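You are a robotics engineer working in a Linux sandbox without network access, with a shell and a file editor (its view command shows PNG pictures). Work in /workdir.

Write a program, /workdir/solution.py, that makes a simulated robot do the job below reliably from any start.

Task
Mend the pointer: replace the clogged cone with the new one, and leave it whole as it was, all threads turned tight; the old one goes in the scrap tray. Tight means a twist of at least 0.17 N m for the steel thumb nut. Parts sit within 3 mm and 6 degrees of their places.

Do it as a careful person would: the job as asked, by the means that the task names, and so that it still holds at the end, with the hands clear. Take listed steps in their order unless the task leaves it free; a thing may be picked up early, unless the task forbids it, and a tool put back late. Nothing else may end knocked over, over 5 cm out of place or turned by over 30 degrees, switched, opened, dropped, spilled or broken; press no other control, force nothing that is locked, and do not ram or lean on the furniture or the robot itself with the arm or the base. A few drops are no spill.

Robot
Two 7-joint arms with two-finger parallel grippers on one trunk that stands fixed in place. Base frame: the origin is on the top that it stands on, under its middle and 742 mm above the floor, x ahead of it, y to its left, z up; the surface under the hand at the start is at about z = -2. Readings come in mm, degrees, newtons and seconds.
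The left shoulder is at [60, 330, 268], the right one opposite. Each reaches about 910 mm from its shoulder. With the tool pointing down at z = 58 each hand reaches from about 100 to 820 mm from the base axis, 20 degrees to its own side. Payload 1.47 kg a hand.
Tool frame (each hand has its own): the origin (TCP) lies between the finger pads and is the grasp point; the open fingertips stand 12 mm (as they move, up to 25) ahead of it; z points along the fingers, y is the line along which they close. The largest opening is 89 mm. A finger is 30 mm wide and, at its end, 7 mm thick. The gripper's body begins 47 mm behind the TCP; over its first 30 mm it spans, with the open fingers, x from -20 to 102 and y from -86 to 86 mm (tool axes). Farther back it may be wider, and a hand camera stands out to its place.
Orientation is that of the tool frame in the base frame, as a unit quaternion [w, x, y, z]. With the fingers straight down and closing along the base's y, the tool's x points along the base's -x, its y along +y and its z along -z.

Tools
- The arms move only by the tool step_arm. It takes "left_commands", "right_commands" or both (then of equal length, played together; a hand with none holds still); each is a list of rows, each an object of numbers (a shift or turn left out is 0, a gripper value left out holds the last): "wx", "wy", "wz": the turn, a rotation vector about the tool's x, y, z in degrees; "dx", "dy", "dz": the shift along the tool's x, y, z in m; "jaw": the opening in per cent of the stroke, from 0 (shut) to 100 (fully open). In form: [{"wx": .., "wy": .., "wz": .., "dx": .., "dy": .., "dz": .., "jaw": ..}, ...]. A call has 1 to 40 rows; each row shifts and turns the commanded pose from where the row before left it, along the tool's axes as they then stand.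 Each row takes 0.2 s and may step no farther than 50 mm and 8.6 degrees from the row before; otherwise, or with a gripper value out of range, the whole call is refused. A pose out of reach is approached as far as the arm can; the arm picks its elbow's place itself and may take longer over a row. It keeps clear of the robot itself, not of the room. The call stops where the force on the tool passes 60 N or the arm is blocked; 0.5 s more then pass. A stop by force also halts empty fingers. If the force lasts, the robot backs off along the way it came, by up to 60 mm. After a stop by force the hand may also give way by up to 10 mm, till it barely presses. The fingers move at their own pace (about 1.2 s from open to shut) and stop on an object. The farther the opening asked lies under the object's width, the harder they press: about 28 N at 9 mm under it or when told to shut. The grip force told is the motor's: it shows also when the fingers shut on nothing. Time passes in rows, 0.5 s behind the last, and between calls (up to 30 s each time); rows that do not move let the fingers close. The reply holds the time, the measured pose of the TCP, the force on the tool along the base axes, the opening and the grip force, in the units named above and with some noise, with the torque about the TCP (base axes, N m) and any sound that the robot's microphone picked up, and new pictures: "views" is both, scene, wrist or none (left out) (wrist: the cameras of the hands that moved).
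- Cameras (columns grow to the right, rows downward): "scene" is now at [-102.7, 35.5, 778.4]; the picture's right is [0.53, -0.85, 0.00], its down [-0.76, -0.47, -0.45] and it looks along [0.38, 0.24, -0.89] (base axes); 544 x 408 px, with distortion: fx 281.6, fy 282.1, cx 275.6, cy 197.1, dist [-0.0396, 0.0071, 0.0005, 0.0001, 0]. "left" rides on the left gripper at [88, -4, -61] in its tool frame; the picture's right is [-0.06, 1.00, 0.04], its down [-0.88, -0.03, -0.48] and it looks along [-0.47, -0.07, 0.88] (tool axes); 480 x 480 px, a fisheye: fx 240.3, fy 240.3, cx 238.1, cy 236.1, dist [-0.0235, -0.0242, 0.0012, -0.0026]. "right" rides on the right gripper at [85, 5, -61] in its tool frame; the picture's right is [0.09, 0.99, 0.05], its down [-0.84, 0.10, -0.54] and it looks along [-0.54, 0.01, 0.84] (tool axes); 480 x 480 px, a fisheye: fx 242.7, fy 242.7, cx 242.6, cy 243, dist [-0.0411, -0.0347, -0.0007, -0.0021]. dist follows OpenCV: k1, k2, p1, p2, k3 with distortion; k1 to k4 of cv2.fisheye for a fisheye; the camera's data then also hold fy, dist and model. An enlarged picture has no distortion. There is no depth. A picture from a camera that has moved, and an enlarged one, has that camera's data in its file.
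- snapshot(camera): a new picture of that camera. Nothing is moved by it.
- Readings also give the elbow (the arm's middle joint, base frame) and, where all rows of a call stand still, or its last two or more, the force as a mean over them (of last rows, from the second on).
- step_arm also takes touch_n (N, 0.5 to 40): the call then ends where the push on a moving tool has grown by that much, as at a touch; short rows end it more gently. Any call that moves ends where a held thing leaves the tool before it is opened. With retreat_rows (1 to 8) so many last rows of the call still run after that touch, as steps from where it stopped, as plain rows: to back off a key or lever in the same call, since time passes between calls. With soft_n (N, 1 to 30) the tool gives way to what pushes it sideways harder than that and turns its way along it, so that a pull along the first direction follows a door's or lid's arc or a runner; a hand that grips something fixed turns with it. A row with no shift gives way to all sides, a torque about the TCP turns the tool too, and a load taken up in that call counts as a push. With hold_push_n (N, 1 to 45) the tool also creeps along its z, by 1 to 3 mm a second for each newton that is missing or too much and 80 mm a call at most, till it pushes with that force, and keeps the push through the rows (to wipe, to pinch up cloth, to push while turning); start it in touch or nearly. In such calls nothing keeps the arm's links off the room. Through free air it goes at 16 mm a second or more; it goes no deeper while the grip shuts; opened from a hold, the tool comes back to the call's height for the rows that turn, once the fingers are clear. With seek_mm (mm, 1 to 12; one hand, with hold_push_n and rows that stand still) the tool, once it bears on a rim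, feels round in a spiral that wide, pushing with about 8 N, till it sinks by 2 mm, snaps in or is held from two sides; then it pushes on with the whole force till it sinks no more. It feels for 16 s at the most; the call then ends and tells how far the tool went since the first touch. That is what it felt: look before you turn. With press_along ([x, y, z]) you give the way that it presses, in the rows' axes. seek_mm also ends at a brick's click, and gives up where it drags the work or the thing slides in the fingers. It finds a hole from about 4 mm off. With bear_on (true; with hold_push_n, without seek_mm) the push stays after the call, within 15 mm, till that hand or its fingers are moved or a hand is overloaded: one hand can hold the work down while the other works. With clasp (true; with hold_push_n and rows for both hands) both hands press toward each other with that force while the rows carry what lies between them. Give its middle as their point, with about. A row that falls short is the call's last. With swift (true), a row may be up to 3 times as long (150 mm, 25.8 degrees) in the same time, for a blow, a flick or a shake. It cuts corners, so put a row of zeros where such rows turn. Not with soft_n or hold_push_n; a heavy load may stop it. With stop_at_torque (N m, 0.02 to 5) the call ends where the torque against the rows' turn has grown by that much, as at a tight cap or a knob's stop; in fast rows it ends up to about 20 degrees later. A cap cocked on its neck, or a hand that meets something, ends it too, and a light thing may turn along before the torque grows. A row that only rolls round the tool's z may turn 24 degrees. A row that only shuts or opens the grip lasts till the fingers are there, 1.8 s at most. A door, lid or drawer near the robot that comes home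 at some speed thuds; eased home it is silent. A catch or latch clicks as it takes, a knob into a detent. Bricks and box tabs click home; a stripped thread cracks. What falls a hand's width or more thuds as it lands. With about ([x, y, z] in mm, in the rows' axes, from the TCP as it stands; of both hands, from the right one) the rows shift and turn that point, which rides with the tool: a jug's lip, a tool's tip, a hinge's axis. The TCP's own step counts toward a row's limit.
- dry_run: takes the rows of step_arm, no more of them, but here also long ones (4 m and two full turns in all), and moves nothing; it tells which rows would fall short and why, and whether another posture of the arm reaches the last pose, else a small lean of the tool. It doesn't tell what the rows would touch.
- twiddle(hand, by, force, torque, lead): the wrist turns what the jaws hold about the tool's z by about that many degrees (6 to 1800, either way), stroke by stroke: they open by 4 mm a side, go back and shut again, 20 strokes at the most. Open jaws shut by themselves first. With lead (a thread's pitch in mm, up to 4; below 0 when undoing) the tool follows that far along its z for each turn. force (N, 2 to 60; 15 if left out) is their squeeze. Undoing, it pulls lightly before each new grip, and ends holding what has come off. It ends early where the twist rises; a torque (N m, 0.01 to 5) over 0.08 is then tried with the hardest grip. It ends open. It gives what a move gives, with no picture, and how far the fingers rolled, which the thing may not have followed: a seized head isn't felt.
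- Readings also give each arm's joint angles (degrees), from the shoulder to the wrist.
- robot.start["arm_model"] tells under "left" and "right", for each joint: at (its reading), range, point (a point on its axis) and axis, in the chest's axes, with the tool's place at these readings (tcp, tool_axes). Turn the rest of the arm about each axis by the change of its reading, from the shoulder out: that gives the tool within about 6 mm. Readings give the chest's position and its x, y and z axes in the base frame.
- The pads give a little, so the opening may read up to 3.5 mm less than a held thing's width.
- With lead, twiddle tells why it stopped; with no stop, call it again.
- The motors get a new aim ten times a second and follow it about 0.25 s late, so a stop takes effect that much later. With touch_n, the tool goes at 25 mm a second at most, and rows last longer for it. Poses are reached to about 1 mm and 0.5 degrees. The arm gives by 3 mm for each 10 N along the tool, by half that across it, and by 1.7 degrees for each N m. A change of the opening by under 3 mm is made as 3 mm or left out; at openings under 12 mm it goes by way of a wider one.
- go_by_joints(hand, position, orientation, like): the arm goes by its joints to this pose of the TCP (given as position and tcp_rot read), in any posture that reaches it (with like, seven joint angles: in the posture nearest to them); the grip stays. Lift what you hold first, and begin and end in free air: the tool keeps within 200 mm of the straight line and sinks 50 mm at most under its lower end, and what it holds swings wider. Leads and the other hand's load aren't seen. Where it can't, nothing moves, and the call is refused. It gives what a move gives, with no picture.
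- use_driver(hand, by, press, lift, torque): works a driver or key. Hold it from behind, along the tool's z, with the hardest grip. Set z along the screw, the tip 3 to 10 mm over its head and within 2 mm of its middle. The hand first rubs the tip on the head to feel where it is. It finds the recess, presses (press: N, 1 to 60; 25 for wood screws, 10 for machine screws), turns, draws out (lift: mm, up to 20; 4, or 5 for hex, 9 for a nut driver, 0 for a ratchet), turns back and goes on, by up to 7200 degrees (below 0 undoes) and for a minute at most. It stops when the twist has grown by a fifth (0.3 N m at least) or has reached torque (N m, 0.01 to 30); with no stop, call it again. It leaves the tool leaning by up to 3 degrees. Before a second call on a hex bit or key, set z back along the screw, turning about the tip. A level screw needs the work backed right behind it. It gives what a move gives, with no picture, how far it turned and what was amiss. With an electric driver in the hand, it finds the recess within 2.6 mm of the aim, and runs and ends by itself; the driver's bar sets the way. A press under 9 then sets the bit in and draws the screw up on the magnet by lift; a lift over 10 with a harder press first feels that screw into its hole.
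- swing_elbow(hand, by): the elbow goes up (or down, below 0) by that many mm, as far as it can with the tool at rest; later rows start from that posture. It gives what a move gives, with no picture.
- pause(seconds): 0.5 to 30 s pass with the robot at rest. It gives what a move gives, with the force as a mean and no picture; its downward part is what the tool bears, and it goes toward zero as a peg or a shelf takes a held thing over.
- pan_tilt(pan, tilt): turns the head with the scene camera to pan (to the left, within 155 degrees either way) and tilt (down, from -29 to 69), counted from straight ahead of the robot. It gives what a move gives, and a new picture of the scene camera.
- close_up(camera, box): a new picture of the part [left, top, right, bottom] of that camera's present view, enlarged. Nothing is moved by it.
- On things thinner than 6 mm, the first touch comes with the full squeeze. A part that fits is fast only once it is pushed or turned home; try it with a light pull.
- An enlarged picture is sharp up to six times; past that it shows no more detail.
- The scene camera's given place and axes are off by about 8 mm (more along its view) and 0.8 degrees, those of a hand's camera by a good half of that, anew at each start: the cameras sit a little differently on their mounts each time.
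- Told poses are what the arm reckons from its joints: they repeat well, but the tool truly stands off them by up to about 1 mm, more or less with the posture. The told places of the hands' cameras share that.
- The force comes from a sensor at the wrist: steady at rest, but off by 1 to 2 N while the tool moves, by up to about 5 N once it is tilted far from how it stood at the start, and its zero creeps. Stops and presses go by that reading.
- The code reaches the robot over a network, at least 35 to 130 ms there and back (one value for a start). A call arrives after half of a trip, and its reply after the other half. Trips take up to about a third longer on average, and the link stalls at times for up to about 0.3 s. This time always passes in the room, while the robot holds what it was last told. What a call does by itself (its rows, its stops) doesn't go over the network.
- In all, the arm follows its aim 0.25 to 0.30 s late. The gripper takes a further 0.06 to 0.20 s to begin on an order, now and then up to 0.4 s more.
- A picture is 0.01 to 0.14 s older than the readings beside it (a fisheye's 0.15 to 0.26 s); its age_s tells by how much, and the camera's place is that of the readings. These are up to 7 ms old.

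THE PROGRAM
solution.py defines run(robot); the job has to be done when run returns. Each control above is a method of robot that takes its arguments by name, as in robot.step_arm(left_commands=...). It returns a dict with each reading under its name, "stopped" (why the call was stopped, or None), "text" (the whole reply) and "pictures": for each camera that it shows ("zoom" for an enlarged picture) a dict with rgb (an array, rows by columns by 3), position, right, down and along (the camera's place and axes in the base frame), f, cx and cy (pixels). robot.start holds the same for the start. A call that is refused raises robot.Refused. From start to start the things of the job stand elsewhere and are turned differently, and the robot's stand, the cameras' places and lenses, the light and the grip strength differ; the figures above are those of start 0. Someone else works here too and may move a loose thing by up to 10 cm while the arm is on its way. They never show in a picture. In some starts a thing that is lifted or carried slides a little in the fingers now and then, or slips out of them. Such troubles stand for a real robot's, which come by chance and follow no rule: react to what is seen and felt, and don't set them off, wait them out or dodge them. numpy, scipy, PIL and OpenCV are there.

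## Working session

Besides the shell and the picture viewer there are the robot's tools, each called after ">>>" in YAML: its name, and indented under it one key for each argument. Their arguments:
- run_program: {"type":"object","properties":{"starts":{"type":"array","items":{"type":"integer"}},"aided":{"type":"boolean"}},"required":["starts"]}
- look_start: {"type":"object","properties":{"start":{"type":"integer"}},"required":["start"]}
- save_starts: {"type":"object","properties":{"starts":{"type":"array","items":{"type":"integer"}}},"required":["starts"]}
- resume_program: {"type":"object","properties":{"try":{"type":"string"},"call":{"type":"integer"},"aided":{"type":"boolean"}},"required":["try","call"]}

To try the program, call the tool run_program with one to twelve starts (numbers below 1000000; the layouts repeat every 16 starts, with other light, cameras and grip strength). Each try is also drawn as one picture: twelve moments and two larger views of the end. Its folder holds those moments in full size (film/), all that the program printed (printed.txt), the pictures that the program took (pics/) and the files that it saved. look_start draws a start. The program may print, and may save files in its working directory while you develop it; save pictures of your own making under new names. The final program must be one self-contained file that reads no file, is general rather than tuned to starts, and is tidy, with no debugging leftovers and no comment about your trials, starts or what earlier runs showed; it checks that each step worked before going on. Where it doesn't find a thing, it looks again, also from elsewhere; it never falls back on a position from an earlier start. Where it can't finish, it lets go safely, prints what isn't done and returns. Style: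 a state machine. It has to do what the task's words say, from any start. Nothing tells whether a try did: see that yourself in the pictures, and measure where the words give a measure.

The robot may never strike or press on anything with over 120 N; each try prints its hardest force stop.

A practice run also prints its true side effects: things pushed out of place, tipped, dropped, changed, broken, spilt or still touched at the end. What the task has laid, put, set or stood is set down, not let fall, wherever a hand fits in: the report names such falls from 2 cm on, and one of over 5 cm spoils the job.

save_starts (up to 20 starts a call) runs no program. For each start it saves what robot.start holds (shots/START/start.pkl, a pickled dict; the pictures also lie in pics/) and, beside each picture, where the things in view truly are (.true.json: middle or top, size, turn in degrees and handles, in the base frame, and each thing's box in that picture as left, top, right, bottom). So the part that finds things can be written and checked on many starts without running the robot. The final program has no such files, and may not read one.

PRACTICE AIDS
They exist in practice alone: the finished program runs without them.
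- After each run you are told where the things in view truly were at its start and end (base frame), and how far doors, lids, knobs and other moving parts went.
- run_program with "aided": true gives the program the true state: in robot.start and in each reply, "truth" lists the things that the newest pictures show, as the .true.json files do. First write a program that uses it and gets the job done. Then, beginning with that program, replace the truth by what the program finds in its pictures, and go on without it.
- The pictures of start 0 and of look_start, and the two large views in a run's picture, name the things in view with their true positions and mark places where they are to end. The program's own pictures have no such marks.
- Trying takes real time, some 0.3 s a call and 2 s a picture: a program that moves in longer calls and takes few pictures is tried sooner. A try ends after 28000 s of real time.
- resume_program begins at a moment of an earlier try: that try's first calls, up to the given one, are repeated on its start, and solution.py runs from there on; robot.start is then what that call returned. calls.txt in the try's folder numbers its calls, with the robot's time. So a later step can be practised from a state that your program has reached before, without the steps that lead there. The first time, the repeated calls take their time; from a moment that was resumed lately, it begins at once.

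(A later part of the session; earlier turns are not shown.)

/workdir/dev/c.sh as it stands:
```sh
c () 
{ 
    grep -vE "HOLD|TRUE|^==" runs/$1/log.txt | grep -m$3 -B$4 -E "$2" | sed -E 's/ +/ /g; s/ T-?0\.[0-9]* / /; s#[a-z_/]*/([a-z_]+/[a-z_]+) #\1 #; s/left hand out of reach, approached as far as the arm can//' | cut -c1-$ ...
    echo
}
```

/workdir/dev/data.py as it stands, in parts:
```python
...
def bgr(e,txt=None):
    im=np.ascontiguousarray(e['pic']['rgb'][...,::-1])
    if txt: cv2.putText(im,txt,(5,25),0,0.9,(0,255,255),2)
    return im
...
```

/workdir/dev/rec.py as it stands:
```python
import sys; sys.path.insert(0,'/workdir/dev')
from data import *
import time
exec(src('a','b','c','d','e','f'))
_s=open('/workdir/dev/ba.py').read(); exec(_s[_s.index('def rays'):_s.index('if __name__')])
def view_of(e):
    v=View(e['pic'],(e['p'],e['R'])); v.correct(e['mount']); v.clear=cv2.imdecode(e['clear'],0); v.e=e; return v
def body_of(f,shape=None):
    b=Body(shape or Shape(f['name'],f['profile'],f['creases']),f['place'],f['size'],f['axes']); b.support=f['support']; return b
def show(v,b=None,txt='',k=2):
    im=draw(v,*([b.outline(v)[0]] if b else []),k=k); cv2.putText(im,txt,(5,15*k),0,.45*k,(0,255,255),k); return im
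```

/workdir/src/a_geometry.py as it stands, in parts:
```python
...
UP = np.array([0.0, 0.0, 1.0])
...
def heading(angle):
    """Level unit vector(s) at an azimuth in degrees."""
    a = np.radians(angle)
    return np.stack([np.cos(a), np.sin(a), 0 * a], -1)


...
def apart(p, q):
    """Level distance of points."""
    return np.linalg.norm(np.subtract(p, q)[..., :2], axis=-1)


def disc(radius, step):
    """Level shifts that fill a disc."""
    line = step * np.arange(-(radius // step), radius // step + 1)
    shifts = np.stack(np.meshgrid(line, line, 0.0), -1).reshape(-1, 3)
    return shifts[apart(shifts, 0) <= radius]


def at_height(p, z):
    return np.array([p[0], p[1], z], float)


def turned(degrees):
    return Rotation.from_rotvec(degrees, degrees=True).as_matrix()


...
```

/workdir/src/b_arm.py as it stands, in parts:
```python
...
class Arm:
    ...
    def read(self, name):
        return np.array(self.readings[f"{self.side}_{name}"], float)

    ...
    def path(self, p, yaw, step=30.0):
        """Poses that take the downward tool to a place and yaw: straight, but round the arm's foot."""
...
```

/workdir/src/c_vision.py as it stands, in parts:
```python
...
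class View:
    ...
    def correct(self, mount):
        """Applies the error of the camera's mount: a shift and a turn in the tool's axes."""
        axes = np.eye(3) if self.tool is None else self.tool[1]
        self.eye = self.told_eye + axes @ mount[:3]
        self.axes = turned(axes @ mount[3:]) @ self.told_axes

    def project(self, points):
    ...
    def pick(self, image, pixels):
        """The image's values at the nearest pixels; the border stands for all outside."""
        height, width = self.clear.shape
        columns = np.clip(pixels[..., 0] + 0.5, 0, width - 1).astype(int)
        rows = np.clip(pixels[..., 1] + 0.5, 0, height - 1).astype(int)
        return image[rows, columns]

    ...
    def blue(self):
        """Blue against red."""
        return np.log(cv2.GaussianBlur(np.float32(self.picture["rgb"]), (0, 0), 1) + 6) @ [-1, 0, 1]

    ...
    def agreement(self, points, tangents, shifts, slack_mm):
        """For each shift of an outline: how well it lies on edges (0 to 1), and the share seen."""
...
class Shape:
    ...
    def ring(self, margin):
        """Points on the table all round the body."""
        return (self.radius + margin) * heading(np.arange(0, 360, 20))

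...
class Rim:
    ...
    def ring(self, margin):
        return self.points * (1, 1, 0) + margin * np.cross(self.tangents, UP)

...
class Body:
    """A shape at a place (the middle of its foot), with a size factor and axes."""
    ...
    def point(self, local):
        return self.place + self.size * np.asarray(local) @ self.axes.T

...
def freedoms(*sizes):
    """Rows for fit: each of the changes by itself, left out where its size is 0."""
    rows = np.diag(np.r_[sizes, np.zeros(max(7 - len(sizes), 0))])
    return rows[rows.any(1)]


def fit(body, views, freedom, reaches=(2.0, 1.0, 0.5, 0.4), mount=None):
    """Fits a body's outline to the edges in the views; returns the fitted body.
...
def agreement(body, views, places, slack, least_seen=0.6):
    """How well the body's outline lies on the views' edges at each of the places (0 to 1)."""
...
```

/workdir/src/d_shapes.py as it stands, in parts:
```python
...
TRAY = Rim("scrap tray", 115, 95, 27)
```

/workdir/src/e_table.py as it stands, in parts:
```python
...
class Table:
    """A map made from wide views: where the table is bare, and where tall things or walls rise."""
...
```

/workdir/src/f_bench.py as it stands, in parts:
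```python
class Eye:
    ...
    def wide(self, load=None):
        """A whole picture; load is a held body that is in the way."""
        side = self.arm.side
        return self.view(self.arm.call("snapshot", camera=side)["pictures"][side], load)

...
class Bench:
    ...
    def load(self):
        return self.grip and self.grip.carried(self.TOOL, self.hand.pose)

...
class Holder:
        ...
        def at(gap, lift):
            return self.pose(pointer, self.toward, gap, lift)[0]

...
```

>>> run_program:
  starts: [98,100,103,104,105,107,109,110]
  aided: true

```text
start 98: the program ran to its end; ended at 892 s after 573 calls; force stops 0; side effects: none; picture: runs/055_start98/film.png
truly, at the start (base frame, mm): new cone middle [438.0, 402.0, 7.0], turned 175.0 degrees; pointer hood middle [366.0, 259.0, 59.0], turned -117.0 degrees; scrap tray top [406.0, 104.0, -5.0], turned -117.0 degrees; scrap tray middle [406.0, 104.0, 4.0], turned -117.0 degrees; tone block middle [418.0, -28.0, 2.0], turned -99.0 degrees; tone block middle [294.0, -17.0, 2.0], turned -58.0 degrees; leaflet middle [642.0, 167.0, 122.0], turned -107.0 degrees; pointer base middle [366.0, 259.0, 36.0], turned -117.0 degrees; tone block middle [457.0, -147.0, 2.0], turned -50.0 degrees; tone scale frame middle [252.0, -238.0, -1.0], turned -103.0 degrees
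truly, at the end (base frame, mm): new cone middle [368.0, 262.0, 36.0], turned 157.0 degrees; clamp collar middle [368.0, 263.0, 59.0], turned -122.0 degrees; steel thumb nut middle [367.0, 262.0, 75.0], turned 74.0 degrees; pointer hood middle [367.0, 262.0, 59.0], turned -116.0 degrees; clogged cone middle [401.0, 84.0, 10.0], turned -128.0 degrees; scrap tray top [406.0, 104.0, -5.0], turned -117.0 degrees; pointer base middle [367.0, 262.0, 36.0], turned -117.0 degrees; scrap tray middle [406.0, 104.0, 4.0], turned -117.0 degrees; leaflet middle [642.0, 167.0, 122.0], turned -107.0 degrees; tone block middle [294.0, -17.0, 2.0], turned -58.0 degrees; tone block middle [418.0, -28.0, 2.0], turned -99.0 degrees; tone block middle [337.0, -286.0, 2.0], turned 149.0 degrees; tone block middle [457.0, -147.0, 2.0], turned -50.0 degrees; tone scale frame middle [252.0, -238.0, -1.0], turned -103.0 degrees; tone block middle [348.0, -423.0, 2.0], turned -72.0 degrees; tone block middle [229.0, -488.0, 2.0], turned -83.0 degrees
PARK: the left hand was stopped: stopped in row 5 (left hand): the held thing left the tool; the commanded pose is now the measured one
SCRAP: the left hand was stopped: stopped in row 18 (left hand): the held thing left the tool; the commanded pose is now the measured one
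The nut is tightened with 0.37 N m.
FETCH: the hood is not seen at its place
PRESS_HOOD: the hood stands 1.1 mm above its seat
PRESS_HOOD: the hood stands 1.0 mm above its seat
PRESS_HOOD: the hood stands 0.9 mm above its seat
PRESS_HOOD: the hood stands 1.0 mm above its seat
PRESS_HOOD: the hood stands 0.9 mm above its seat
PRESS_HOOD: the hood stands 0.9 mm above its seat
PRESS_HOOD: the hood stands 0.8 mm above its seat
Not done: the hood pressed home; the last look.

start 100: the program ran to its end; ended at 655 s after 400 calls; force stops 0; side effects: none; picture: runs/055_start100/film.png
truly, at the start (base frame, mm): new cone middle [298.0, 454.0, 9.0], turned -47.0 degrees; pointer hood middle [344.0, 375.0, 58.0], turned -87.0 degrees; scrap tray top [350.0, 169.0, -2.0], turned -97.0 degrees; tone block middle [362.0, 34.0, 5.0], turned -98.0 degrees; tone block middle [381.0, -87.0, 5.0], turned 20.0 degrees; pointer base middle [344.0, 375.0, 36.0], turned -87.0 degrees; scrap tray middle [350.0, 169.0, 8.0], turned -97.0 degrees; tone block middle [261.0, 67.0, 5.0], turned -94.0 degrees; tone block middle [390.0, -198.0, 5.0], turned -148.0 degrees; leaflet middle [575.0, 301.0, 136.0], turned -99.0 degrees; tone scale frame middle [237.0, -138.0, 1.0], turned -113.0 degrees
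truly, at the end (base frame, mm): new cone middle [345.0, 376.0, 37.0], turned -66.0 degrees; pointer hood middle [345.0, 376.0, 58.0], turned -86.0 degrees; clogged cone middle [351.0, 173.0, 13.0], turned -123.0 degrees; scrap tray top [350.0, 169.0, -2.0], turned -97.0 degrees; scrap tray middle [350.0, 169.0, 8.0], turned -97.0 degrees; tone block middle [261.0, 67.0, 5.0], turned -94.0 degrees; tone block middle [362.0, 34.0, 5.0], turned -98.0 degrees; pointer base middle [345.0, 376.0, 36.0], turned -87.0 degrees; leaflet middle [575.0, 301.0, 136.0], turned -99.0 degrees; tone block middle [381.0, -87.0, 5.0], turned 20.0 degrees; tone block middle [337.0, -309.0, 5.0], turned -99.0 degrees; tone block middle [390.0, -198.0, 5.0], turned -148.0 degrees; tone scale frame middle [237.0, -138.0, 1.0], turned -113.0 degrees; tone block middle [255.0, -387.0, 5.0], turned -110.0 degrees; tone block middle [161.0, -371.0, 5.0], turned -34.0 degrees
The nut is tightened with 0.30 N m.
The pointer is mended, and the clogged cone is in the scrap tray.

start 103: the program ran to its end; ended at 521 s after 326 calls; force stops 0; side effects: none; picture: runs/055_start103/film.png
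truly, at the start (base frame, mm): new cone middle [168.0, 189.0, 10.0], turned -133.0 degrees; pointer hood middle [304.0, 74.0, 62.0], turned -103.0 degrees; scrap tray top [324.0, 287.0, -2.0], turned 82.0 degrees; leaflet middle [569.0, 84.0, 136.0], turned -94.0 degrees; pointer base middle [304.0, 74.0, 39.0], turned -103.0 degrees; tone block middle [336.0, -134.0, 6.0], turned -112.0 degrees; scrap tray middle [324.0, 287.0, 7.0], turned 82.0 degrees; tone block middle [244.0, -134.0, 6.0], turned -38.0 degrees; tone block middle [400.0, -257.0, 6.0], turned 33.0 degrees
truly, at the end (base frame, mm): new cone middle [302.0, 74.0, 40.0], turned -128.0 degrees; clamp collar middle [302.0, 74.0, 63.0], turned -110.0 degrees; steel thumb nut middle [248.0, 36.0, 2.0], turned 136.0 degrees; pointer hood middle [379.0, 165.0, 41.0], turned -101.0 degrees; clogged cone middle [325.0, 285.0, 14.0], turned -70.0 degrees; scrap tray top [324.0, 287.0, -2.0], turned 82.0 degrees; pointer base middle [303.0, 74.0, 39.0], turned -102.0 degrees; tone block middle [244.0, -134.0, 6.0], turned -38.0 degrees; tone block middle [336.0, -134.0, 6.0], turned -112.0 degrees; scrap tray middle [324.0, 287.0, 7.0], turned 82.0 degrees; leaflet middle [569.0, 84.0, 136.0], turned -94.0 degrees; tone block middle [400.0, -257.0, 6.0], turned 33.0 degrees; tone block middle [425.0, -387.0, 6.0], turned 172.0 degrees; tone scale frame middle [293.0, -430.0, 2.0], turned -97.0 degrees; tone block middle [403.0, -481.0, 6.0], turned -63.0 degrees
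SET_ON: the left hand was stopped: stopped in row 12 (left hand): the held thing left the tool; the commanded pose is now the measured one
FETCH: the nut is no longer under the hand
FETCH: the nut is no longer under the hand
FETCH: the nut is no longer under the hand
FETCH: the nut is no longer under the hand
FETCH: the nut is no longer under the hand
FETCH: the nut is no longer under the hand
FETCH: the nut is no longer under the hand
Not done: the nut on; the hood on; the nut tight; the hood pressed home; the last look.

start 104: the program ran to its end; ended at 763 s after 429 calls; force stops 1, the hardest at 73 N; side effects: none; picture: runs/055_start104/film.png
truly, at the start (base frame, mm): new cone middle [165.0, 199.0, 7.0], turned -40.0 degrees; pointer hood middle [260.0, 38.0, 56.0], turned -106.0 degrees; scrap tray top [214.0, -116.0, -4.0], turned -118.0 degrees; leaflet middle [504.0, -16.0, 131.0], turned -93.0 degrees; tone block middle [292.0, -208.0, 3.0], turned -81.0 degrees; tone block middle [393.0, -336.0, 3.0], turned 21.0 degrees; scrap tray middle [214.0, -116.0, 6.0], turned -118.0 degrees; pointer base middle [260.0, 38.0, 34.0], turned -106.0 degrees; tone block middle [218.0, -241.0, 3.0], turned -122.0 degrees; tone block middle [307.0, -447.0, 3.0], turned 155.0 degrees
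truly, at the end (base frame, mm): new cone middle [263.0, 42.0, 35.0], turned -48.0 degrees; pointer hood middle [262.0, 41.0, 56.0], turned -104.0 degrees; clogged cone middle [215.0, -117.0, 11.0], turned -123.0 degrees; scrap tray top [214.0, -116.0, -4.0], turned -118.0 degrees; scrap tray middle [214.0, -116.0, 6.0], turned -118.0 degrees; pointer base middle [262.0, 41.0, 34.0], turned -108.0 degrees; tone block middle [292.0, -208.0, 3.0], turned -81.0 degrees; tone block middle [218.0, -241.0, 3.0], turned -122.0 degrees; leaflet middle [504.0, -16.0, 131.0], turned -93.0 degrees; tone block middle [393.0, -336.0, 3.0], turned 21.0 degrees; tone block middle [307.0, -447.0, 3.0], turned 155.0 degrees; tone scale frame middle [199.0, -459.0, -1.0], turned -103.0 degrees
FETCH: the left hand was stopped: stopped in row 9 (left hand): the arm was blocked (forearm on something outside); the commanded pose is now the measured one
FETCH: the left hand was stopped: stopped in row 3 (left hand): the arm was blocked (forearm on something outside); the commanded pose is now the measured one
TIGHTEN: the holding hand has no firm purchase on the base
The nut is tightened with 0.31 N m.
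The pointer is mended, and the clogged cone is in the scrap tray.

start 105: the program ran to its end; ended at 359 s after 193 calls; force stops 0; side effects: none; picture: runs/055_start105/film.png
truly, at the start (base frame, mm): new cone middle [244.0, 569.0, 8.0], turned 101.0 degrees; pointer hood middle [305.0, 377.0, 58.0], turned -72.0 degrees; scrap tray top [301.0, 241.0, -3.0], turned -105.0 degrees; tone block middle [444.0, -34.0, 5.0], turned 9.0 degrees; tone block middle [386.0, 112.0, 5.0], turned -68.0 degrees; leaflet middle [527.0, 439.0, 133.0], turned -96.0 degrees; tone block middle [291.0, 110.0, 5.0], turned -51.0 degrees; tone block middle [486.0, -101.0, 5.0], turned -153.0 degrees; tone scale frame middle [323.0, -114.0, 1.0], turned -86.0 degrees; scrap tray middle [301.0, 241.0, 7.0], turned -105.0 degrees; pointer base middle [305.0, 377.0, 36.0], turned -72.0 degrees; tone block middle [482.0, -222.0, 5.0], turned -24.0 degrees; tone block middle [427.0, -308.0, 5.0], turned -88.0 degrees
truly, at the end (base frame, mm): new cone middle [244.0, 569.0, 8.0], turned 101.0 degrees; clamp collar middle [319.0, 227.0, 4.0], turned -107.0 degrees; steel thumb nut middle [214.0, 120.0, 1.0], turned 151.0 degrees; pointer hood middle [349.0, 496.0, 38.0], turned -73.0 degrees; clogged cone middle [306.0, 379.0, 37.0], turned -72.0 degrees; scrap tray top [303.0, 240.0, -3.0], turned -105.0 degrees; scrap tray middle [303.0, 240.0, 7.0], turned -105.0 degrees; tone block middle [291.0, 110.0, 5.0], turned -51.0 degrees; tone block middle [386.0, 112.0, 5.0], turned -68.0 degrees; pointer base middle [306.0, 379.0, 36.0], turned -72.0 degrees; leaflet middle [527.0, 439.0, 133.0], turned -96.0 degrees; tone block middle [444.0, -34.0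, 5.0], turned 9.0 degrees; tone block middle [427.0, -308.0, 5.0], turned -88.0 degrees; tone block middle [482.0, -222.0, 5.0], turned -24.0 degrees; tone block middle [331.0, -371.0, 5.0], turned -43.0 degrees; tone scale frame middle [323.0, -114.0, 1.0], turned -86.0 degrees
PARK: the collar did not come down where it should
PARK: the collar did not come down where it should
PARK: the collar did not come down where it should
PARK: the collar did not come down where it should
PARK: the collar did not come down where it should
PARK: the collar did not come down where it should
PARK: the collar did not come down where it should
GIVE_UP: the collar did not come down where it should
Not done: the clogged cone into the scrap tray; the new cone on; the collar on; the nut on; the hood on; the nut tight; the hood pressed home; the last look.

start 107: the program ran to its end; ended at 707 s after 395 calls; force stops 0; side effects: none; picture: runs/055_start107/film.png
truly, at the start (base frame, mm): new cone middle [21.0, 185.0, 12.0], turned 45.0 degrees; pointer hood middle [188.0, 185.0, 62.0], turned -76.0 degrees; scrap tray top [212.0, 45.0, 0.0], turned -103.0 degrees; leaflet middle [415.0, 282.0, 134.0], turned -96.0 degrees; tone block middle [313.0, -82.0, 8.0], turned -66.0 degrees; tone block middle [382.0, -193.0, 8.0], turned -28.0 degrees; scrap tray middle [212.0, 45.0, 10.0], turned -103.0 degrees; tone block middle [201.0, -92.0, 8.0], turned -134.0 degrees
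truly, at the end (base frame, mm): new cone middle [189.0, 189.0, 40.0], turned 167.0 degrees; pointer hood middle [190.0, 189.0, 62.0], turned -74.0 degrees; clogged cone middle [211.0, 43.0, 15.0], turned -68.0 degrees; scrap tray top [212.0, 45.0, 0.0], turned -103.0 degrees; scrap tray middle [212.0, 45.0, 10.0], turned -103.0 degrees; pointer base middle [190.0, 189.0, 40.0], turned -77.0 degrees; tone block middle [201.0, -92.0, 8.0], turned -134.0 degrees; tone block middle [313.0, -82.0, 8.0], turned -66.0 degrees; leaflet middle [415.0, 282.0, 134.0], turned -96.0 degrees; tone block middle [382.0, -193.0, 8.0], turned -28.0 degrees; tone block middle [317.0, -322.0, 8.0], turned 178.0 degrees; tone block middle [313.0, -416.0, 8.0], turned -67.0 degrees; tone scale frame middle [204.0, -297.0, 4.0], turned -87.0 degrees; tone block middle [297.0, -495.0, 8.0], turned -116.0 degrees
The nut is tightened with 0.26 N m.
The pointer is mended, and the clogged cone is in the scrap tray.

start 109: the program ran to its end; ended at 665 s after 401 calls; force stops 0; side effects: none; picture: runs/055_start109/film.png
truly, at the start (base frame, mm): new cone middle [184.0, 437.0, 12.0], turned 109.0 degrees; pointer hood middle [302.0, 324.0, 65.0], turned -101.0 degrees; scrap tray top [273.0, 182.0, 0.0], turned -91.0 degrees; tone block middle [389.0, 57.0, 7.0], turned -152.0 degrees; tone block middle [385.0, -65.0, 7.0], turned -9.0 degrees; tone block middle [430.0, -134.0, 7.0], turned -173.0 degrees; tone block middle [282.0, 39.0, 7.0], turned -78.0 degrees; leaflet middle [575.0, 415.0, 120.0], turned -88.0 degrees; pointer base middle [302.0, 324.0, 41.0], turned -101.0 degrees; scrap tray middle [273.0, 182.0, 9.0], turned -91.0 degrees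; tone scale frame middle [269.0, -157.0, 3.0], turned -103.0 degrees
truly, at the end (base frame, mm): new cone middle [303.0, 325.0, 42.0], turned 84.0 degrees; clamp collar middle [302.0, 325.0, 65.0], turned -102.0 degrees; steel thumb nut middle [302.0, 325.0, 81.0], turned 2.0 degrees; pointer hood middle [302.0, 325.0, 65.0], turned -101.0 degrees; clogged cone middle [275.0, 181.0, 16.0], turned -134.0 degrees; scrap tray top [273.0, 182.0, 0.0], turned -91.0 degrees; scrap tray middle [273.0, 182.0, 9.0], turned -91.0 degrees; pointer base middle [302.0, 325.0, 41.0], turned -101.0 degrees; tone block middle [282.0, 39.0, 7.0], turned -78.0 degrees; tone block middle [389.0, 57.0, 7.0], turned -152.0 degrees; tone block middle [385.0, -65.0, 7.0], turned -9.0 degrees; tone block middle [386.0, -315.0, 7.0], turned -126.0 degrees; tone block middle [351.0, -398.0, 7.0], turned -98.0 degrees; tone block middle [430.0, -134.0, 7.0], turned -173.0 degrees; tone block middle [248.0, -348.0, 7.0], turned -14.0 degrees; tone scale frame middle [269.0, -157.0, 3.0], turned -103.0 degrees
FETCH: the nut is no longer under the hand
FETCH: the nut is not seen at its place
The nut is tightened with 0.36 N m.
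The pointer is mended, and the clogged cone is in the scrap tray.

start 110: the program ran to its end; ended at 589 s after 369 calls; force stops 0; side effects: none; picture: runs/055_start110/film.png
truly, at the start (base frame, mm): new cone middle [303.0, 492.0, 8.0], turned -164.0 degrees; pointer hood middle [411.0, 354.0, 61.0], turned -97.0 degrees; scrap tray top [405.0, 180.0, -4.0], turned -86.0 degrees; tone block middle [436.0, 12.0, 4.0], turned -98.0 degrees; tone block middle [309.0, 70.0, 4.0], turned -72.0 degrees; scrap tray middle [405.0, 180.0, 5.0], turned -86.0 degrees; tone block middle [451.0, -78.0, 4.0], turned 4.0 degrees; leaflet middle [616.0, 186.0, 133.0], turned -96.0 degrees; pointer base middle [411.0, 354.0, 38.0], turned -97.0 degrees; tone scale frame middle [301.0, -139.0, 0.0], turned -100.0 degrees; tone block middle [430.0, -168.0, 4.0], turned -174.0 degrees; tone block middle [449.0, -264.0, 4.0], turned -53.0 degrees
truly, at the end (base frame, mm): new cone middle [412.0, 354.0, 38.0], turned 167.0 degrees; pointer hood middle [411.0, 354.0, 61.0], turned -99.0 degrees; clogged cone middle [406.0, 183.0, 12.0], turned -125.0 degrees; scrap tray top [405.0, 180.0, -4.0], turned -86.0 degrees; scrap tray middle [405.0, 180.0, 5.0], turned -86.0 degrees; tone block middle [309.0, 70.0, 4.0], turned -72.0 degrees; pointer base middle [411.0, 354.0, 38.0], turned -97.0 degrees; tone block middle [436.0, 12.0, 4.0], turned -98.0 degrees; leaflet middle [616.0, 186.0, 133.0], turned -96.0 degrees; tone block middle [451.0, -78.0, 4.0], turned 4.0 degrees; tone block middle [449.0, -264.0, 4.0], turned -53.0 degrees; tone block middle [430.0, -168.0, 4.0], turned -174.0 degrees; tone block middle [383.0, -389.0, 4.0], turned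 -165.0 degrees; tone block middle [279.0, -357.0, 4.0], turned -78.0 degrees; tone scale frame middle [301.0, -139.0, 0.0], turned -100.0 degrees
The nut is tightened with 0.42 N m.
The pointer is mended, and the clogged cone is in the scrap tray.
```

```bash
cd /workdir && dev/tq 055 | cut -c1-200; grep -E "recognise|TRUE scrap" runs/055_start105/log.txt | head -5; dev/sm 055_start105 | head -3 | cut -c1-150;  dev/sm 055_start104 | cut -c1-150; . dev/c.sh; c 055_start104 "was blocked" 1 4 210
```

```text
055_start100 (2 4 2) STOP -9 [7] 2 20 [6] 25 [4] 27 [3] 34 [1] 28 [0] 30 [-1] 27 20 22 15 13 11 21 28 37 [-2] 25 30 26 20 21 [-3] 16 13 18 23 28 34 32 24 16 [-4] 12 0 1
055_start104 (2 1 -1) STOP -9 [-19] 0 17 [-21] 21 [-24] 23 [-26] 23 [-28] 27 [-30] 34 [-32] 31 [-33] 31 26 21 19 16 13 14 20 [-34] 28 36 28 20 18 22 [-35] 20 16 8 15 20 32 20 26 [-36] 22 2 2
055_start107 (1 3 0) STOP 0 [55] 1 1 [52] 8 [50] 12 [47] 16 [44] 22 [41] 17 16 10 0 6 20 [40] 20 [38] 28 [37] 26 [35] 28 [34] 17 17 11 14 5 -2 5 14 27 0 [34] -1
055_start109 (2 3 1) STOP -1 [28] 3 [29] 3 [25] 3 [23] 7 [19] 1 [17] 10 [13] 18 [12] 9 8 17 22 [10] 25 [8] 34 [7] 39 [5] 40 [4] 31 [3] 30 24 11 18 12 8 20 25 41 33 28 [2] 25 20 20 13 8 1 1
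055_start110 (1 -1 1) STOP -5 [-66] 1 [-65] 16 [-68] 16 [-71] 19 [-72] 18 24 [-73] 28 [-75] 30 [-77] 41 [-79] 44 [-81] 48 [-82] 34 33 [-83] 32 32 28 19 20 21 35 39 38 [-84] 34 38 33 25 14 14 13 25 37 
055_start98 (2 0 0) STOP -15 [88] 1 17 23 [86] 25 [84] 28 [82] 35 [80] 36 [79] 41 [77] 36 [76] 30 23 26 22 17 14 [75] 12 22 34 34 32 27 23 [74] 20 13 12 7 [74] 20 31 44 30 33 [73] 1 1
      TRUE scrap tray [301.0, 241.0, 7.0] -105.0 0 [-7.0, 20.0]
    recognise pointer True [310. 380.   0.]
    recognise new cone True [245.   570.    -6.04]
    recognise scrap tray False 
    recognise scrap tray True [320.   -20.    -6.04]
105 L9 extra recover park recover park recover park recover park recover park recover park recover give_up recover park | pop -6.2 snap
     == park 135 the collar did not come down where it should == recover 139
     == park 142 the collar did not come down where it should == recover 146
104 L8 extra park recover recover fetch fetch recover tighten fetch | pop -11. snap 10.1
     == fetch 180 the left hand was stopped: stopped in row 9 (left hand): the arm was blocked (forearm on something  == recover 184
     == fetch 187 the left hand was stopped: stopped in row 3 (left hand): the arm was blocked (forearm on something  == recover 188
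     == tighten 266 the holding hand has no firm purchase on the base == recover 277
 180 fit look_at new cone [259.2 331.03 -7.06] d [-0.06 0.19 0. ] size 0.963 tilt 0.0 sup 0.96 agree 0.98
181 t366 l sweep/glide [222.5 168.8 330.7] y-134.6 F [ 0. 0.1 -0.1] w48.9 J [ 96 -25 -33 120 165 -81 -67 413] 
182 t368 l change_posture/take_posture [223.4 167.3 330.3] y-135.1 F [-0.3 0.3 0.2] w48.9 J [ 64 -19 -14 119 175 -79 -82 381] 
183 t372 l change_posture/take_posture [223. 167.4 330.1] y-135.0 F [-0.1 0.4 -0.2] w48.9 J [-55 38 134 121 154 -87 -47 433] 
184 t376 l sweep/glide [287.2 318.7 199.1] y-95.7 F [-0.3 0.2 0.1] w53.6 J [-88 47 123 142 140 -73 -36 525] stopped in row 9 (left hand): the arm was blocked (forearm on something outside); the commanded pose i
```

```bash
cd /workdir && cat > /tmp/t.py <<'E'
exec(open('/workdir/dev/rec.py').read())
D=load('runs/055_start105')
W=[view_of(e) for e in D if 'wide' in e['tag']][:3]
ims=[]
for v in W:
    im=bgr(v.e).copy(); m=im.copy(); m[v.bare]=(0,160,0); ims.append(np.vstack([im,m])); print(v.level)
cv2.imwrite('/tmp/a.png',np.hstack(ims))
E
python3 /tmp/t.py
```

```text
0.1539691686630249
0.14372694492340088
0.1433812379837036
```

View /tmp/a.png

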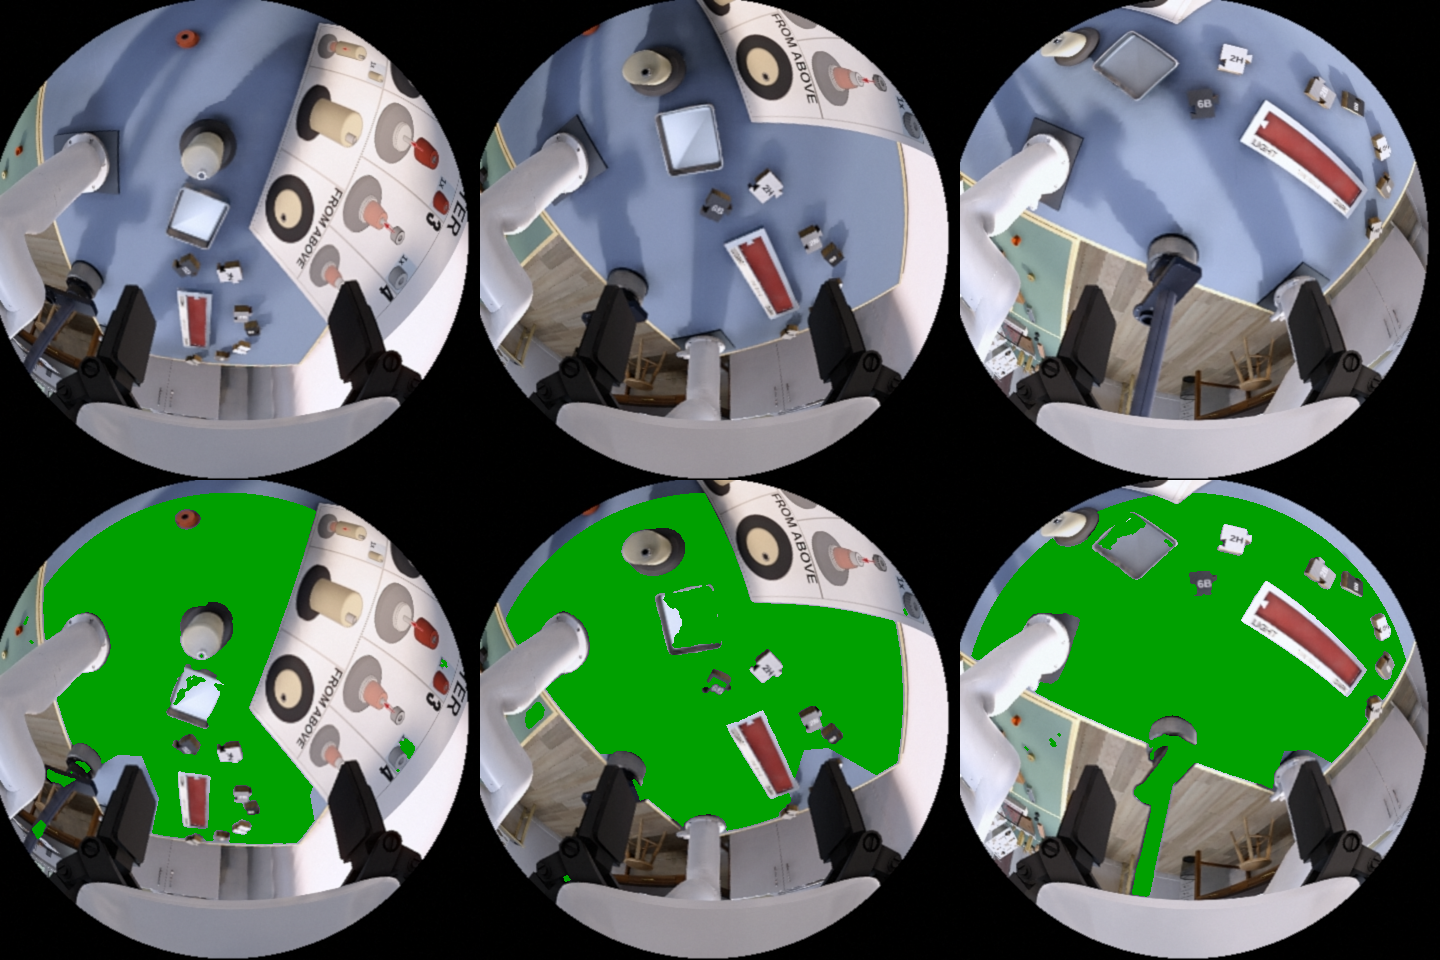

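```bash
cd /workdir && cat > dev/mkwide.py <<'E'
import pickle,glob,os
out=pickle.load(open('/workdir/wide.pkl','rb')) if os.path.exists('/workdir/wide.pkl') else {}
for d in sorted(glob.glob('/workdir/runs/*'))[::-1]:
    n=int(d.split('start')[-1])
    if n in out or not os.path.exists(d+'/data.pkl'): continue
    try: D=pickle.load(open(d+'/data.pkl','rb'))
    except Exception: continue
    if not isinstance(D,list) or not D or not isinstance(D[0],dict) or 'clear' not in D[0]: continue
    W=[e for e in D[:3] if 'wide' in e.get('tag','') and e['tag'].startswith('survey')]
    M=[e for e in D if 'pull_hood' in e['tag']]
    if len(W)<3 or not M or not W[0]['truth']: continue
    T={}
    for e in W+D[:12]:
        for t in e['truth']:
            if 'centre' in t: T.setdefault((t['name'],tuple(t['centre']) if 'block' in t['name'] else 0),t)
    out[n]=dict(W=W,mount=M[0]['mount'],z=M[0]['z'],size=M[0]['size'],T=list(T.values()))
pickle.dump(out,open('/workdir/wide.pkl','wb')); print(len(out),sorted(out))
E
python3 dev/mkwide.py
cat > dev/wl.py <<'E'
exec(open('/workdir/dev/rec.py').read())
WD=pickle.load(open('/workdir/wide.pkl','rb'))
for d in WD.values():
    for e in d['W']: e['pic']['rgb']=cv2.imdecode(e['pic']['rgb'],1)
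def wviews(n,cal=True):
    V=[view_of(e) for e in WD[n]['W']]
    if cal:
        for v in V: v.correct(WD[n]['mount'])
    return V
def tr(n,name): return [t for t in WD[n]['T'] if t['name']==name]
E
cat > /tmp/t.py <<'E'
exec(open('/workdir/dev/wl.py').read())
for n in sorted(WD):
    V=wviews(n); z=WD[n]['z']; t=Table(V,z)
    ok=(t.room>12)&(apart(t.cells,(60,330,0))<450)&(t.cells[...,0]>100)
    for x in WD[n]['T']: ok&=apart(t.cells,x['centre'])>85
    tray=np.array(tr(n,'scrap tray')[0]['centre']); P=at_height(tray,z+3)+disc(30,4)
    base=at_height(tr(n,'pointer hood')[0]['centre'],z+18)+42*heading(np.arange(0,360,10))
    o=[]
    for v in V:
        c=t.cells[ok]; c=c[v.pick(ndimage.binary_erosion(v.bare,iterations=2),v.project(c))]
        b=v.pick(v.blue,v.project(c)); vals=v.blue[v.clear>0]; lo,hi=np.median(vals[vals<v.level]),np.median(vals[vals>v.level])
        f=lambda x:(x-lo)/(hi-lo)
        o.append([hi-lo,f(np.percentile(b,1)),f(np.percentile(b,10)),f(np.percentile(v.pick(v.blue,v.project(P)),80)),f(np.percentile(v.pick(v.blue,v.project(base)),80))])
    o=np.array(o); print('%d: %.2f t%.2f %.2f tray%.2f base%.2f'%(n,o[:,0].mean(),o[:,1].min(),o[:,2].min(),o[:,3].max(),o[:,4].max()),end=' | ')
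E
python3 /tmp/t.py
```

```text
44 [0, 1, 2, 3, 4, 5, 6, 7, 8, 9, 10, 11, 12, 13, 14, 15, 17, 18, 19, 20, 21, 22, 23, 24, 25, 26, 28, 29, 31, 32, 33, 38, 42, 44, 59, 69, 98, 100, 103, 104, 105, 107, 109, 110]
0: 0.21 t0.67 0.80 tray0.34 base0.41 | 1: 0.29 t0.53 0.55 tray0.18 base0.49 | 2: 0.32 t0.82 0.87 tray0.08 base0.34 | 3: 0.26 t0.87 0.90 tray0.34 base0.17 | 4: 0.34 t0.88 0.91 tray0.14 base0.78 | 5: 0.43 t0.76 0.89 tray0.19 base0.64 | 6: 0.25 t0.66 0.81 tray0.43 base0.49 | 7: 0.25 t0.83 0.87 tray0.08 base0.30 | 8: 0.31 t0.83 0.86 tray0.10 base0.48 | 9: 0.38 t0.73 0.85 tray0.08 base0.49 | 10: 0.22 t0.83 0.89 tray0.12 base0.41 | 11: 0.34 t0.56 0.88 tray-0.01 base0.72 | 12: 0.28 t0.58 0.91 tray0.23 base0.64 | 13: 0.32 t0.85 0.91 tray0.06 base0.32 | 14: 0.28 t0.69 0.84 tray0.48 base0.20 | 15: 0.38 t0.78 0.84 tray0.29 base0.24 | 17: 0.28 t0.81 0.87 tray0.14 base0.43 | 18: 0.32 t0.73 0.82 tray0.01 base0.42 | 19: 0.35 t0.71 0.82 tray0.08 base0.30 | 20: 0.30 t0.90 0.92 tray0.16 base0.56 | 21: 0.26 t0.90 0.92 tray0.35 base0.45 | 22: 0.38 t0.64 0.83 tray0.26 base0.60 | 23: 0.22 t0.80 0.88 tray0.08 base0.36 | 24: 0.37 t0.75 0.83 tray0.09 base0.44 | 25: 0.26 t0.52 0.65 tray0.58 base0.96 | 26: 0.36 t0.88 0.93 tray0.17 base0.38 | 28: 0.37 t0.89 0.91 tray0.08 base0.42 | 29: 0.26 t0.64 0.89 tray0.19 base0.41 | 31: 0.28 t0.56 0.71 tray0.39 base0.08 | 32: 0.26 t0.79 0.89 tray0.11 base0.48 | 33: 0.27 t0.85 0.89 tray0.18 base0.52 | 38: 0.26 t0.89 0.91 tray0.21 base0.62 | 42: 0.26 t0.58 0.89 tray0.11 base0.55 | 44: 0.31 t0.81 0.87 tray0.18 base0.51 | 59: 0.23 t0.61 0.92 tray0.07 base0.60 | 69: 0.36 t0.85 0.92 tray0.14 base0.53 | 98: 0.25 t0.84 0.88 tray0.31 base0.18 | 100: 0.32 t0.80 0.87 tray0.08 base0.49 | 103: 0.32 t0.82 0.88 tray0.22 base0.27 | 104: 0.25 t0.86 0.89 tray0.19 base0.58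 | 105: 0.29 t0.67 0.87 tray0.59 base0.49 | 107: 0.25 t0.88 0.92 tray0.17 base0.41 | 109: 0.36 t0.87 0.90 tray0.03 base0.36 | 110: 0.23 t0.59 0.90 tray0.31 base0.53 | 
```

```bash
cd /workdir && nproc && cat > /tmp/t.py <<'E'
exec(open('/workdir/dev/wl.py').read())
from multiprocessing import Pool
cv2.setNumThreads(1)
def lev(v,share):
    vals=v.blue[v.clear>0]; lo,hi=np.median(vals[vals<v.level]),np.median(vals[vals>v.level]); v.level=lo+share*(hi-lo)
def one(n):
    V=wviews(n); z=WD[n]['z']; size=WD[n]['size']
    for v in V: lev(v,0.6)
    t=Table(V,z); true=np.array(tr(n,'scrap tray')[0]['centre']); base=tr(n,'pointer hood')[0]['centre']
    reach=apart(t.cells,(60,330,0))
    P=t.cells[(t.room<50)&(t.room>-105)&(t.to_wall>10)&(reach>100)&(reach<620)&(apart(t.cells,0)>100)&(apart(t.cells,base)>74)]
    A=[];I=[];O=[]
    for yaw in range(0,180,10):
        b=Body(TRAY,P[0],size,turned(yaw*UP))
        sh=lambda m:(t.at(t.room,P[:,None]+b.point(TRAY.ring(m))-b.place)>0).mean(1)
        A.append(agreement(b,V,P,4.0)); I.append(sh(-10)); O.append(sh(18))
    A,I,O=map(np.array,(A,I,O)); near=apart(P,true)<12; far=apart(P,true)>30
    out=[]
    for S in (A*np.minimum(O/.6,1)*np.minimum(1.4-I,1),A*np.minimum(O/.6,1)):
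        out+=[S[:,near].max(),S[:,far].max()]
    sup=[]
    for m in (near,far):
        S2=S*m; best=0
        for _ in range(1 if m is near else 5):
            k,i=np.unravel_index(S2.argmax(),S2.shape); S2[:,apart(P,P[i])<25]=0
            b=fit(Body(TRAY,P[i],size,turned(10*k*UP)),V,freedoms(4,4,0,0.03,0,0,5),(8,5,3,3)); best=max(best,agreement(b,V,b.place[None],1.5)[0]+b.support)
        sup.append(best)
    return [n]+out+sup
R=np.array(Pool().map(one,sorted(WD)))
for c in (1,3,5):
    print('true lowest',[(int(r[0]),round(r[c],2),round(r[c+1],2)) for r in R[np.argsort(R[:,c])][:5]],'\n false highest',[(int(r[0]),round(r[c],2),round(r[c+1],2)) for r in R[np.argsort(-R[:,c+1])][:5]])
E
time python3 /tmp/t.py | sed 's/np.float64//g'
```

```text
2
true lowest [(24, (0.66), (0.53)), (8, (0.68), (0.46)), (14, (0.71), (0.47)), (98, (0.74), (0.45)), (107, (0.74), (0.46))] 
 false highest [(20, (0.8), (0.57)), (4, (0.8), (0.57)), (104, (0.76), (0.55)), (11, (0.84), (0.54)), (24, (0.66), (0.53))]
true lowest [(24, (0.66), (0.53)), (8, (0.68), (0.47)), (14, (0.71), (0.56)), (98, (0.74), (0.52)), (107, (0.74), (0.52))] 
 false highest [(4, (0.8), (0.61)), (105, (0.8), (0.58)), (11, (0.84), (0.58)), (20, (0.8), (0.57)), (104, (0.76), (0.57))]
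true lowest [(8, (1.29), (1.13)), (107, (1.44), (1.08)), (104, (1.52), (1.39)), (24, (1.54), (1.21)), (4, (1.61), (1.07))] 
 false highest [(69, (1.86), (1.47)), (21, (1.72), (1.42)), (104, (1.52), (1.39)), (9, (1.74), (1.3)), (12, (1.67), (1.26))]
real	2m49.899s
user	5m6.904s
sys	0m2.114s
```

```bash
cd /workdir && grep -h "fit look_at scrap tray" runs/0[345]*/log.txt | sed -E 's/.*size ([0-9.]+).*sup ([0-9.]+) agree ([0-9.]+)/\2,\3,\1/' | sort | head -24 | tr '\n' ' '; grep -h "fit look_at scrap tray" runs/0[345]*/log.txt | wc -l; dev/l 055_start103 "held thing" 60 150 | grep -E "examine|fit look|TRUE steel|straddle" | head -12;  dev/l 055_start98 "== press_hood" 32 120 | grep -v "TRUE [nsc]"; grep -E "touch_hood/feel_to|TRUE pointer" runs/055_start98/log.txt | head -4 | sed -E 's/ +/ /g' | cut -c1-170; grep -E "press_hood/feel_to" runs/055_start98/log.txt | head -1 | sed -E 's/ +/ /g'
```

```text
0.70,0.67,1.012 0.72,0.78,0.993 0.74,0.73,1.073 0.75,0.62,1.070 0.75,0.97,0.972 0.75,0.98,0.969 0.82,0.75,1.070 0.82,0.77,1.051 0.88,0.79,1.034 0.90,0.83,1.019 0.91,0.74,1.013 0.91,0.75,0.991 0.92,0.81,0.999 0.93,0.78,0.973 0.93,0.79,1.010 0.93,0.80,0.979 0.93,0.80,0.994 0.93,0.81,0.973 0.93,0.89,1.018 0.95,0.82,1.014 0.95,0.93,0.982 0.96,0.88,0.964 0.98,0.76,0.971 0.98,0.78,0.975 96
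 TRUE steel thumb nut [248.0, 36.0, 2.0] 136.0 0 [-6.0, 10.0]
 examine nut [278.16 57.85 85.95] NO score 0.49 sup 0.34 pres 0.58 red 0 tilt 90 alt 0.45/0
 examine nut [250. 35. -4.32] [249.54 35.71 3.38] toward 0 score 1.79 sup 0.94 pres 0.82 red 0 tilt 0 alt 0.89/45
 268 fit look_at nut [249.58 35.78 -4.32] d [0.05 0.07 0. ] size 1.026 tilt 0.0 sup 0.99 agree 0.86
269 t458 l straddle/move [249.4 35.5 55.6] y-145.2 F [0.2 0.5 0.2] T-0.02 w43.9 
 270 fit look_at nut [249.87 36.02 -4.32] d [0.28 0.24 0. ] size 1.026 tilt 0.0 sup 0.52 agree 0.36
 276 fit look_at nut [249.67 35.88 -4.32] d [0.09 0.1 0. ] size 1.026 tilt 0.0 sup 0.98 agree 0.86
277 t467 l straddle/move [249.9 35.6 56. ] y-145.2 F [0.1 0.6 0.3] T-0.03 w43.9 
 278 fit look_at nut [249.85 35.95 -4.32] d [0.18 0.07 0. ] size 1.026 tilt 0.0 sup 0.55 agree 0.38
 284 fit look_at nut [249.66 35.91 -4.32] d [-0.01 0.03 0. ] size 1.026 tilt 0.0 sup 0.99 agree 0.86
285 t476 l straddle/move [248.9 35.1 55.8] y-145.2 F [0.1 0.7 0.1] T-0.01 w43.9 
 286 fit look_at nut [249.97 36.18 -4.32] d [0.31 0.27 0. ] size 1.026 tilt 0.0 sup 0.54 agree 0.39
== press_hood 405
406 t670 l rise/move [367. 260.9 147.3] y-118.8 F [ 0.3 0.4 -0.1] T0.01 w69.2 
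407 t672 l sweep/glide [368.2 261.4 146.7] y-116.5 F [-0.1 0.1 -0.2] T0.01 w21.5 
 408 fit look_at pointer [367.68 261.76 -8.78] d [ 0.23 -0.22 0. ] size 1.019 tilt 0.0 sup 0.81 agree 0.81
409 t673 l touch_hood/move [367.5 262.2 147. ] y-118.9 F [-0.1 0. -0.2] T0.02 w21.5 
410 t678 l touch_hood/feel_to [367.7 261.7 117.1] y-118.9 F [0.1 0.4 0.7] T0.02 w21.5 TOUCH
411 t679 l press_hood/press [367.8 261.7 116.9] y-118.9 F [-0.7 0.8 5.1] T0.01 w21.5 
412 t680 l press_hood/press [367.9 261.6 116.8] y-118.9 F [-1.5 1. 10.6] T0.01 w21.8 
413 t681 l press_hood/press [368. 261.6 116.6] y-118.9 F [-2. 0. 15.5] T0.03 w21.8 
414 t682 l press_hood/press [367.9 261.5 116.6] y-118.9 F [-1. 1.3 18.2] T0.01 w21.8 
415 t682 l press_hood/press [367.8 261.5 116.3] y-118.9 F [-1.4 1.6 23.2] T0.01 w22.6 
416 t683 l press_hood/press [368. 261.3 116.2] y-118.9 F [-2.2 2. 28.5] T0.01 w22.9 
417 t685 l press_hood/press [368.3 261.4 116.3] y-118.9 F [-4.5 1.2 35.2] T0.11 w21.5 
418 t686 l press_hood/press [368.6 261.3 116.1] y-118.9 F [-2.2 1.8 37.9] T0.01 w22.6 
419 t687 l press_hood/press [368.2 261.5 112.6] y-118.9 F [-3.3 1.6 37.5] T-0.01 w39.2 
420 t688 l press_hood/press [368.2 261.5 114.9] y-119.0 F [-1.5 2.2 44.9] T0.04 w30.0 
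421 t690 l press_hood/press [367.9 261.6 114.1] y-119.0 F [-2.1 2.8 47.5] T0.00 w33.3 
422 t692 l press_hood [367.1 261.3 119.2] y-119.0 F [ 0.2 0.2 -0.2] T0.01 w22.9 stopped in row 7 (left hand): the held t
423 t693 l press_hood/move [368. 261.6 120.5] y-119.0 F [-0.1 0. 0. ] T0.01 w22.9 
424 t695 l press_hood/feel_to [367.2 261.8 117.1] y-119.0 F [-0.6 0.8 0.6] T0.01 w17.8 TOUCH
!! TROUBLE the hood stands 1.1 mm above its seat
== recover 424
425 t696 l recover [367.4 261.5 116.9] y-119.0 F [-0.5 -0.1 0. ] T0.01 w21.8 
426 t697 l recover/set_jaws [367.3 261.5 116.9] y-119.0 F [-0.6 -0.4 -0.2] T0.01 w28.1 
427 t698 l rise/move [367.7 261.6 146.5] y-119.0 F [0.1 0. 0. ] T0.01 w28.1 
428 t700 l recover/move [367.6 261.6 146.4] y-119.0 F [0.1 0.1 0.1] T0.01 w28.1 
== plan 428
== press_hood 428
429 t701 l sweep/glide [367.7 261.6 146.3] y-117.3 F [-0.1 0.2 -0.1] T0.01 w21.8 
 430 fit look_at pointer [367.87 261.61 -8.78] d [ 0.18 -0.15 0. ] size 1.019 tilt 0.0 sup 0.81 agree 0.84
431 t702 l touch_hood/move [367.6 261.6 146.3] y-118.5 F [ 0.1 0.3 -0.3] T0.01 w21.8 
 TRUE pointer hood [366.0, 259.0, 59.0] -117.0 0 [13.0, 105.0]
 TRUE pointer base [366.0, 259.0, 36.0] -117.0 0 [-9.0, 81.0]
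33 t47 l measure/touch_hood/feel_to [366.6 258. 116. ] y-117.4 F [-0.2 -0.1 0.8] T0.01 w21.5 J [ 6 -20 7 157 3 43 73 329] TOUCH
 TRUE pointer base [367.0, 259.0, 36.0] -117.0 0 [-9.0, 81.0]
424 t695 l press_hood/feel_to [367.2 261.8 117.1] y-119.0 F [-0.6 0.8 0.6] T0.01 w17.8 J [124 -34 -92 131 137 -55 -60 437] TOUCH
```

```bash
cd /workdir && grep -nE "heard|TRUE pointer hood" runs/055_start98/log.txt | tail -12 | sed -E 's/ J \[[^]]*\]//; s/ +/ /g' | cut -c1-150; dev/sm 055 | grep -E "^[0-9]" | sed -E 's/extra.*\|//' | cut -c1-80; for r in runs/055_start{100,104,107,109,110} runs/049_* runs/054* runs/047_start33; do echo -n "$r "; grep "TRUE pointer hood" $r/log.txt | sed -n '1p;$p' | sed -E 's/.*\[//' | tr '\n' ' '; grep -E "(touch_hood|press_hood)/feel_to" $r/log.txt | sed -E 's/ +/ /g; s/^[^[]*\[ ?[^ ]+ [^ ]+ ([^] ]+).* J \[ ?[^ ]+ [^ ]+ [^ ]+ [^ ]+ ([^ ]+).*/\1(\2)/' | tr '\n' ' '; echo; done
cat > /tmp/t.py <<'E'
exec(open('/workdir/dev/rec.py').read())
D=load('runs/055_start103')
ims=[show(view_of(e),body_of(e['fits'][-1]),str(e['n']),k=1) for e in D if e['n'] in (268,270)]
D=load('runs/055_start98')
ims+=[show(view_of(e),None,str(e['n']),k=1) for e in D if e['n'] in (31,430)]
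cv2.imwrite('/tmp/a.png',np.hstack(ims))
E
python3 /tmp/t.py
```

```text
92: TRUE pointer hood [321.0, 376.0, 37.0] -117.0 0 [-9.0, 84.0]
645: TRUE pointer hood [386.0, 391.0, 37.0] -114.0 0 [-9.0, 84.0]
684: TRUE pointer hood [351.0, 236.0, 163.0] -115.0 0 [116.0, 209.0]
690: TRUE pointer hood [367.0, 263.0, 163.0] -115.0 0 [116.0, 209.0]
692: TRUE pointer hood [366.0, 262.0, 132.0] -115.0 0 [85.0, 178.0]
694: TRUE pointer hood [367.0, 263.0, 124.0] -115.0 0 [77.0, 171.0]
695:403 t667 l set_on/feel_to [367.4 261.2 84.8] y-118.8 F [ 1.5 0.3 -2.7] T-0.03 w55.1 TOUCH heard: snap
698: TRUE pointer hood [367.0, 263.0, 59.0] -115.0 0 [13.0, 105.0]
742: TRUE pointer hood [367.0, 262.0, 59.0] -115.0 0 [13.0, 105.0]
753: TRUE pointer hood [367.0, 263.0, 59.0] -115.0 0 [13.0, 105.0]
758: TRUE pointer hood [367.0, 262.0, 59.0] -115.0 0 [13.0, 105.0]
773: TRUE pointer hood [367.0, 262.0, 59.0] -116.0 0 [13.0, 105.0]
98 L2  pop -8.5 snap -0.3
100 L4  pop -17.8 snap 12.2
103 L7  pop -18.9 snap
104 L8  pop -11. snap 10.1
105 L9  pop -6.2 snap
107 L11  pop -6.3 snap 16.4
109 L13  pop -18.6 snap 21.3
110 L14  pop -18.6 snap 20.3
runs/055_start100 15.0, 102.0] 15.0, 102.0] 114.(-3) 115.2(7) 114.(7) 
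runs/055_start104 13.0, 100.0] 13.0, 100.0] 112.2(14) 113.1(150) 112.1(150) 
runs/055_start107 17.0, 107.0] 17.0, 108.0] 119.3(175) 120.6(171) 119.5(171) 
runs/055_start109 18.0, 112.0] 18.0, 112.0] 123.(172) 124.3(133) 123.3(133) 
runs/055_start110 14.0, 108.0] 14.0, 108.0] 119.2(0) 120.5(2) 119.4(2) 
runs/049_start28 14.0, 105.0] 14.0, 105.0] 116.8(-9) 118.2(140) 117.(139) 
runs/049_start38 13.0, 101.0] 14.0, 101.0] 113.1(0) 114.2(154) 113.1(153) 
runs/049_start44 14.0, 105.0] 14.0, 105.0] 116.9(-10) 116.9(135) 116.7(134) 
runs/054_start32 -2.0, 88.0] 19.0, 109.0] 122.1(139) 121.(139) 
runs/047_start33 19.0, 109.0] 19.0, 109.0] 120.7(163) 122.(144) 120.7(144) 
```

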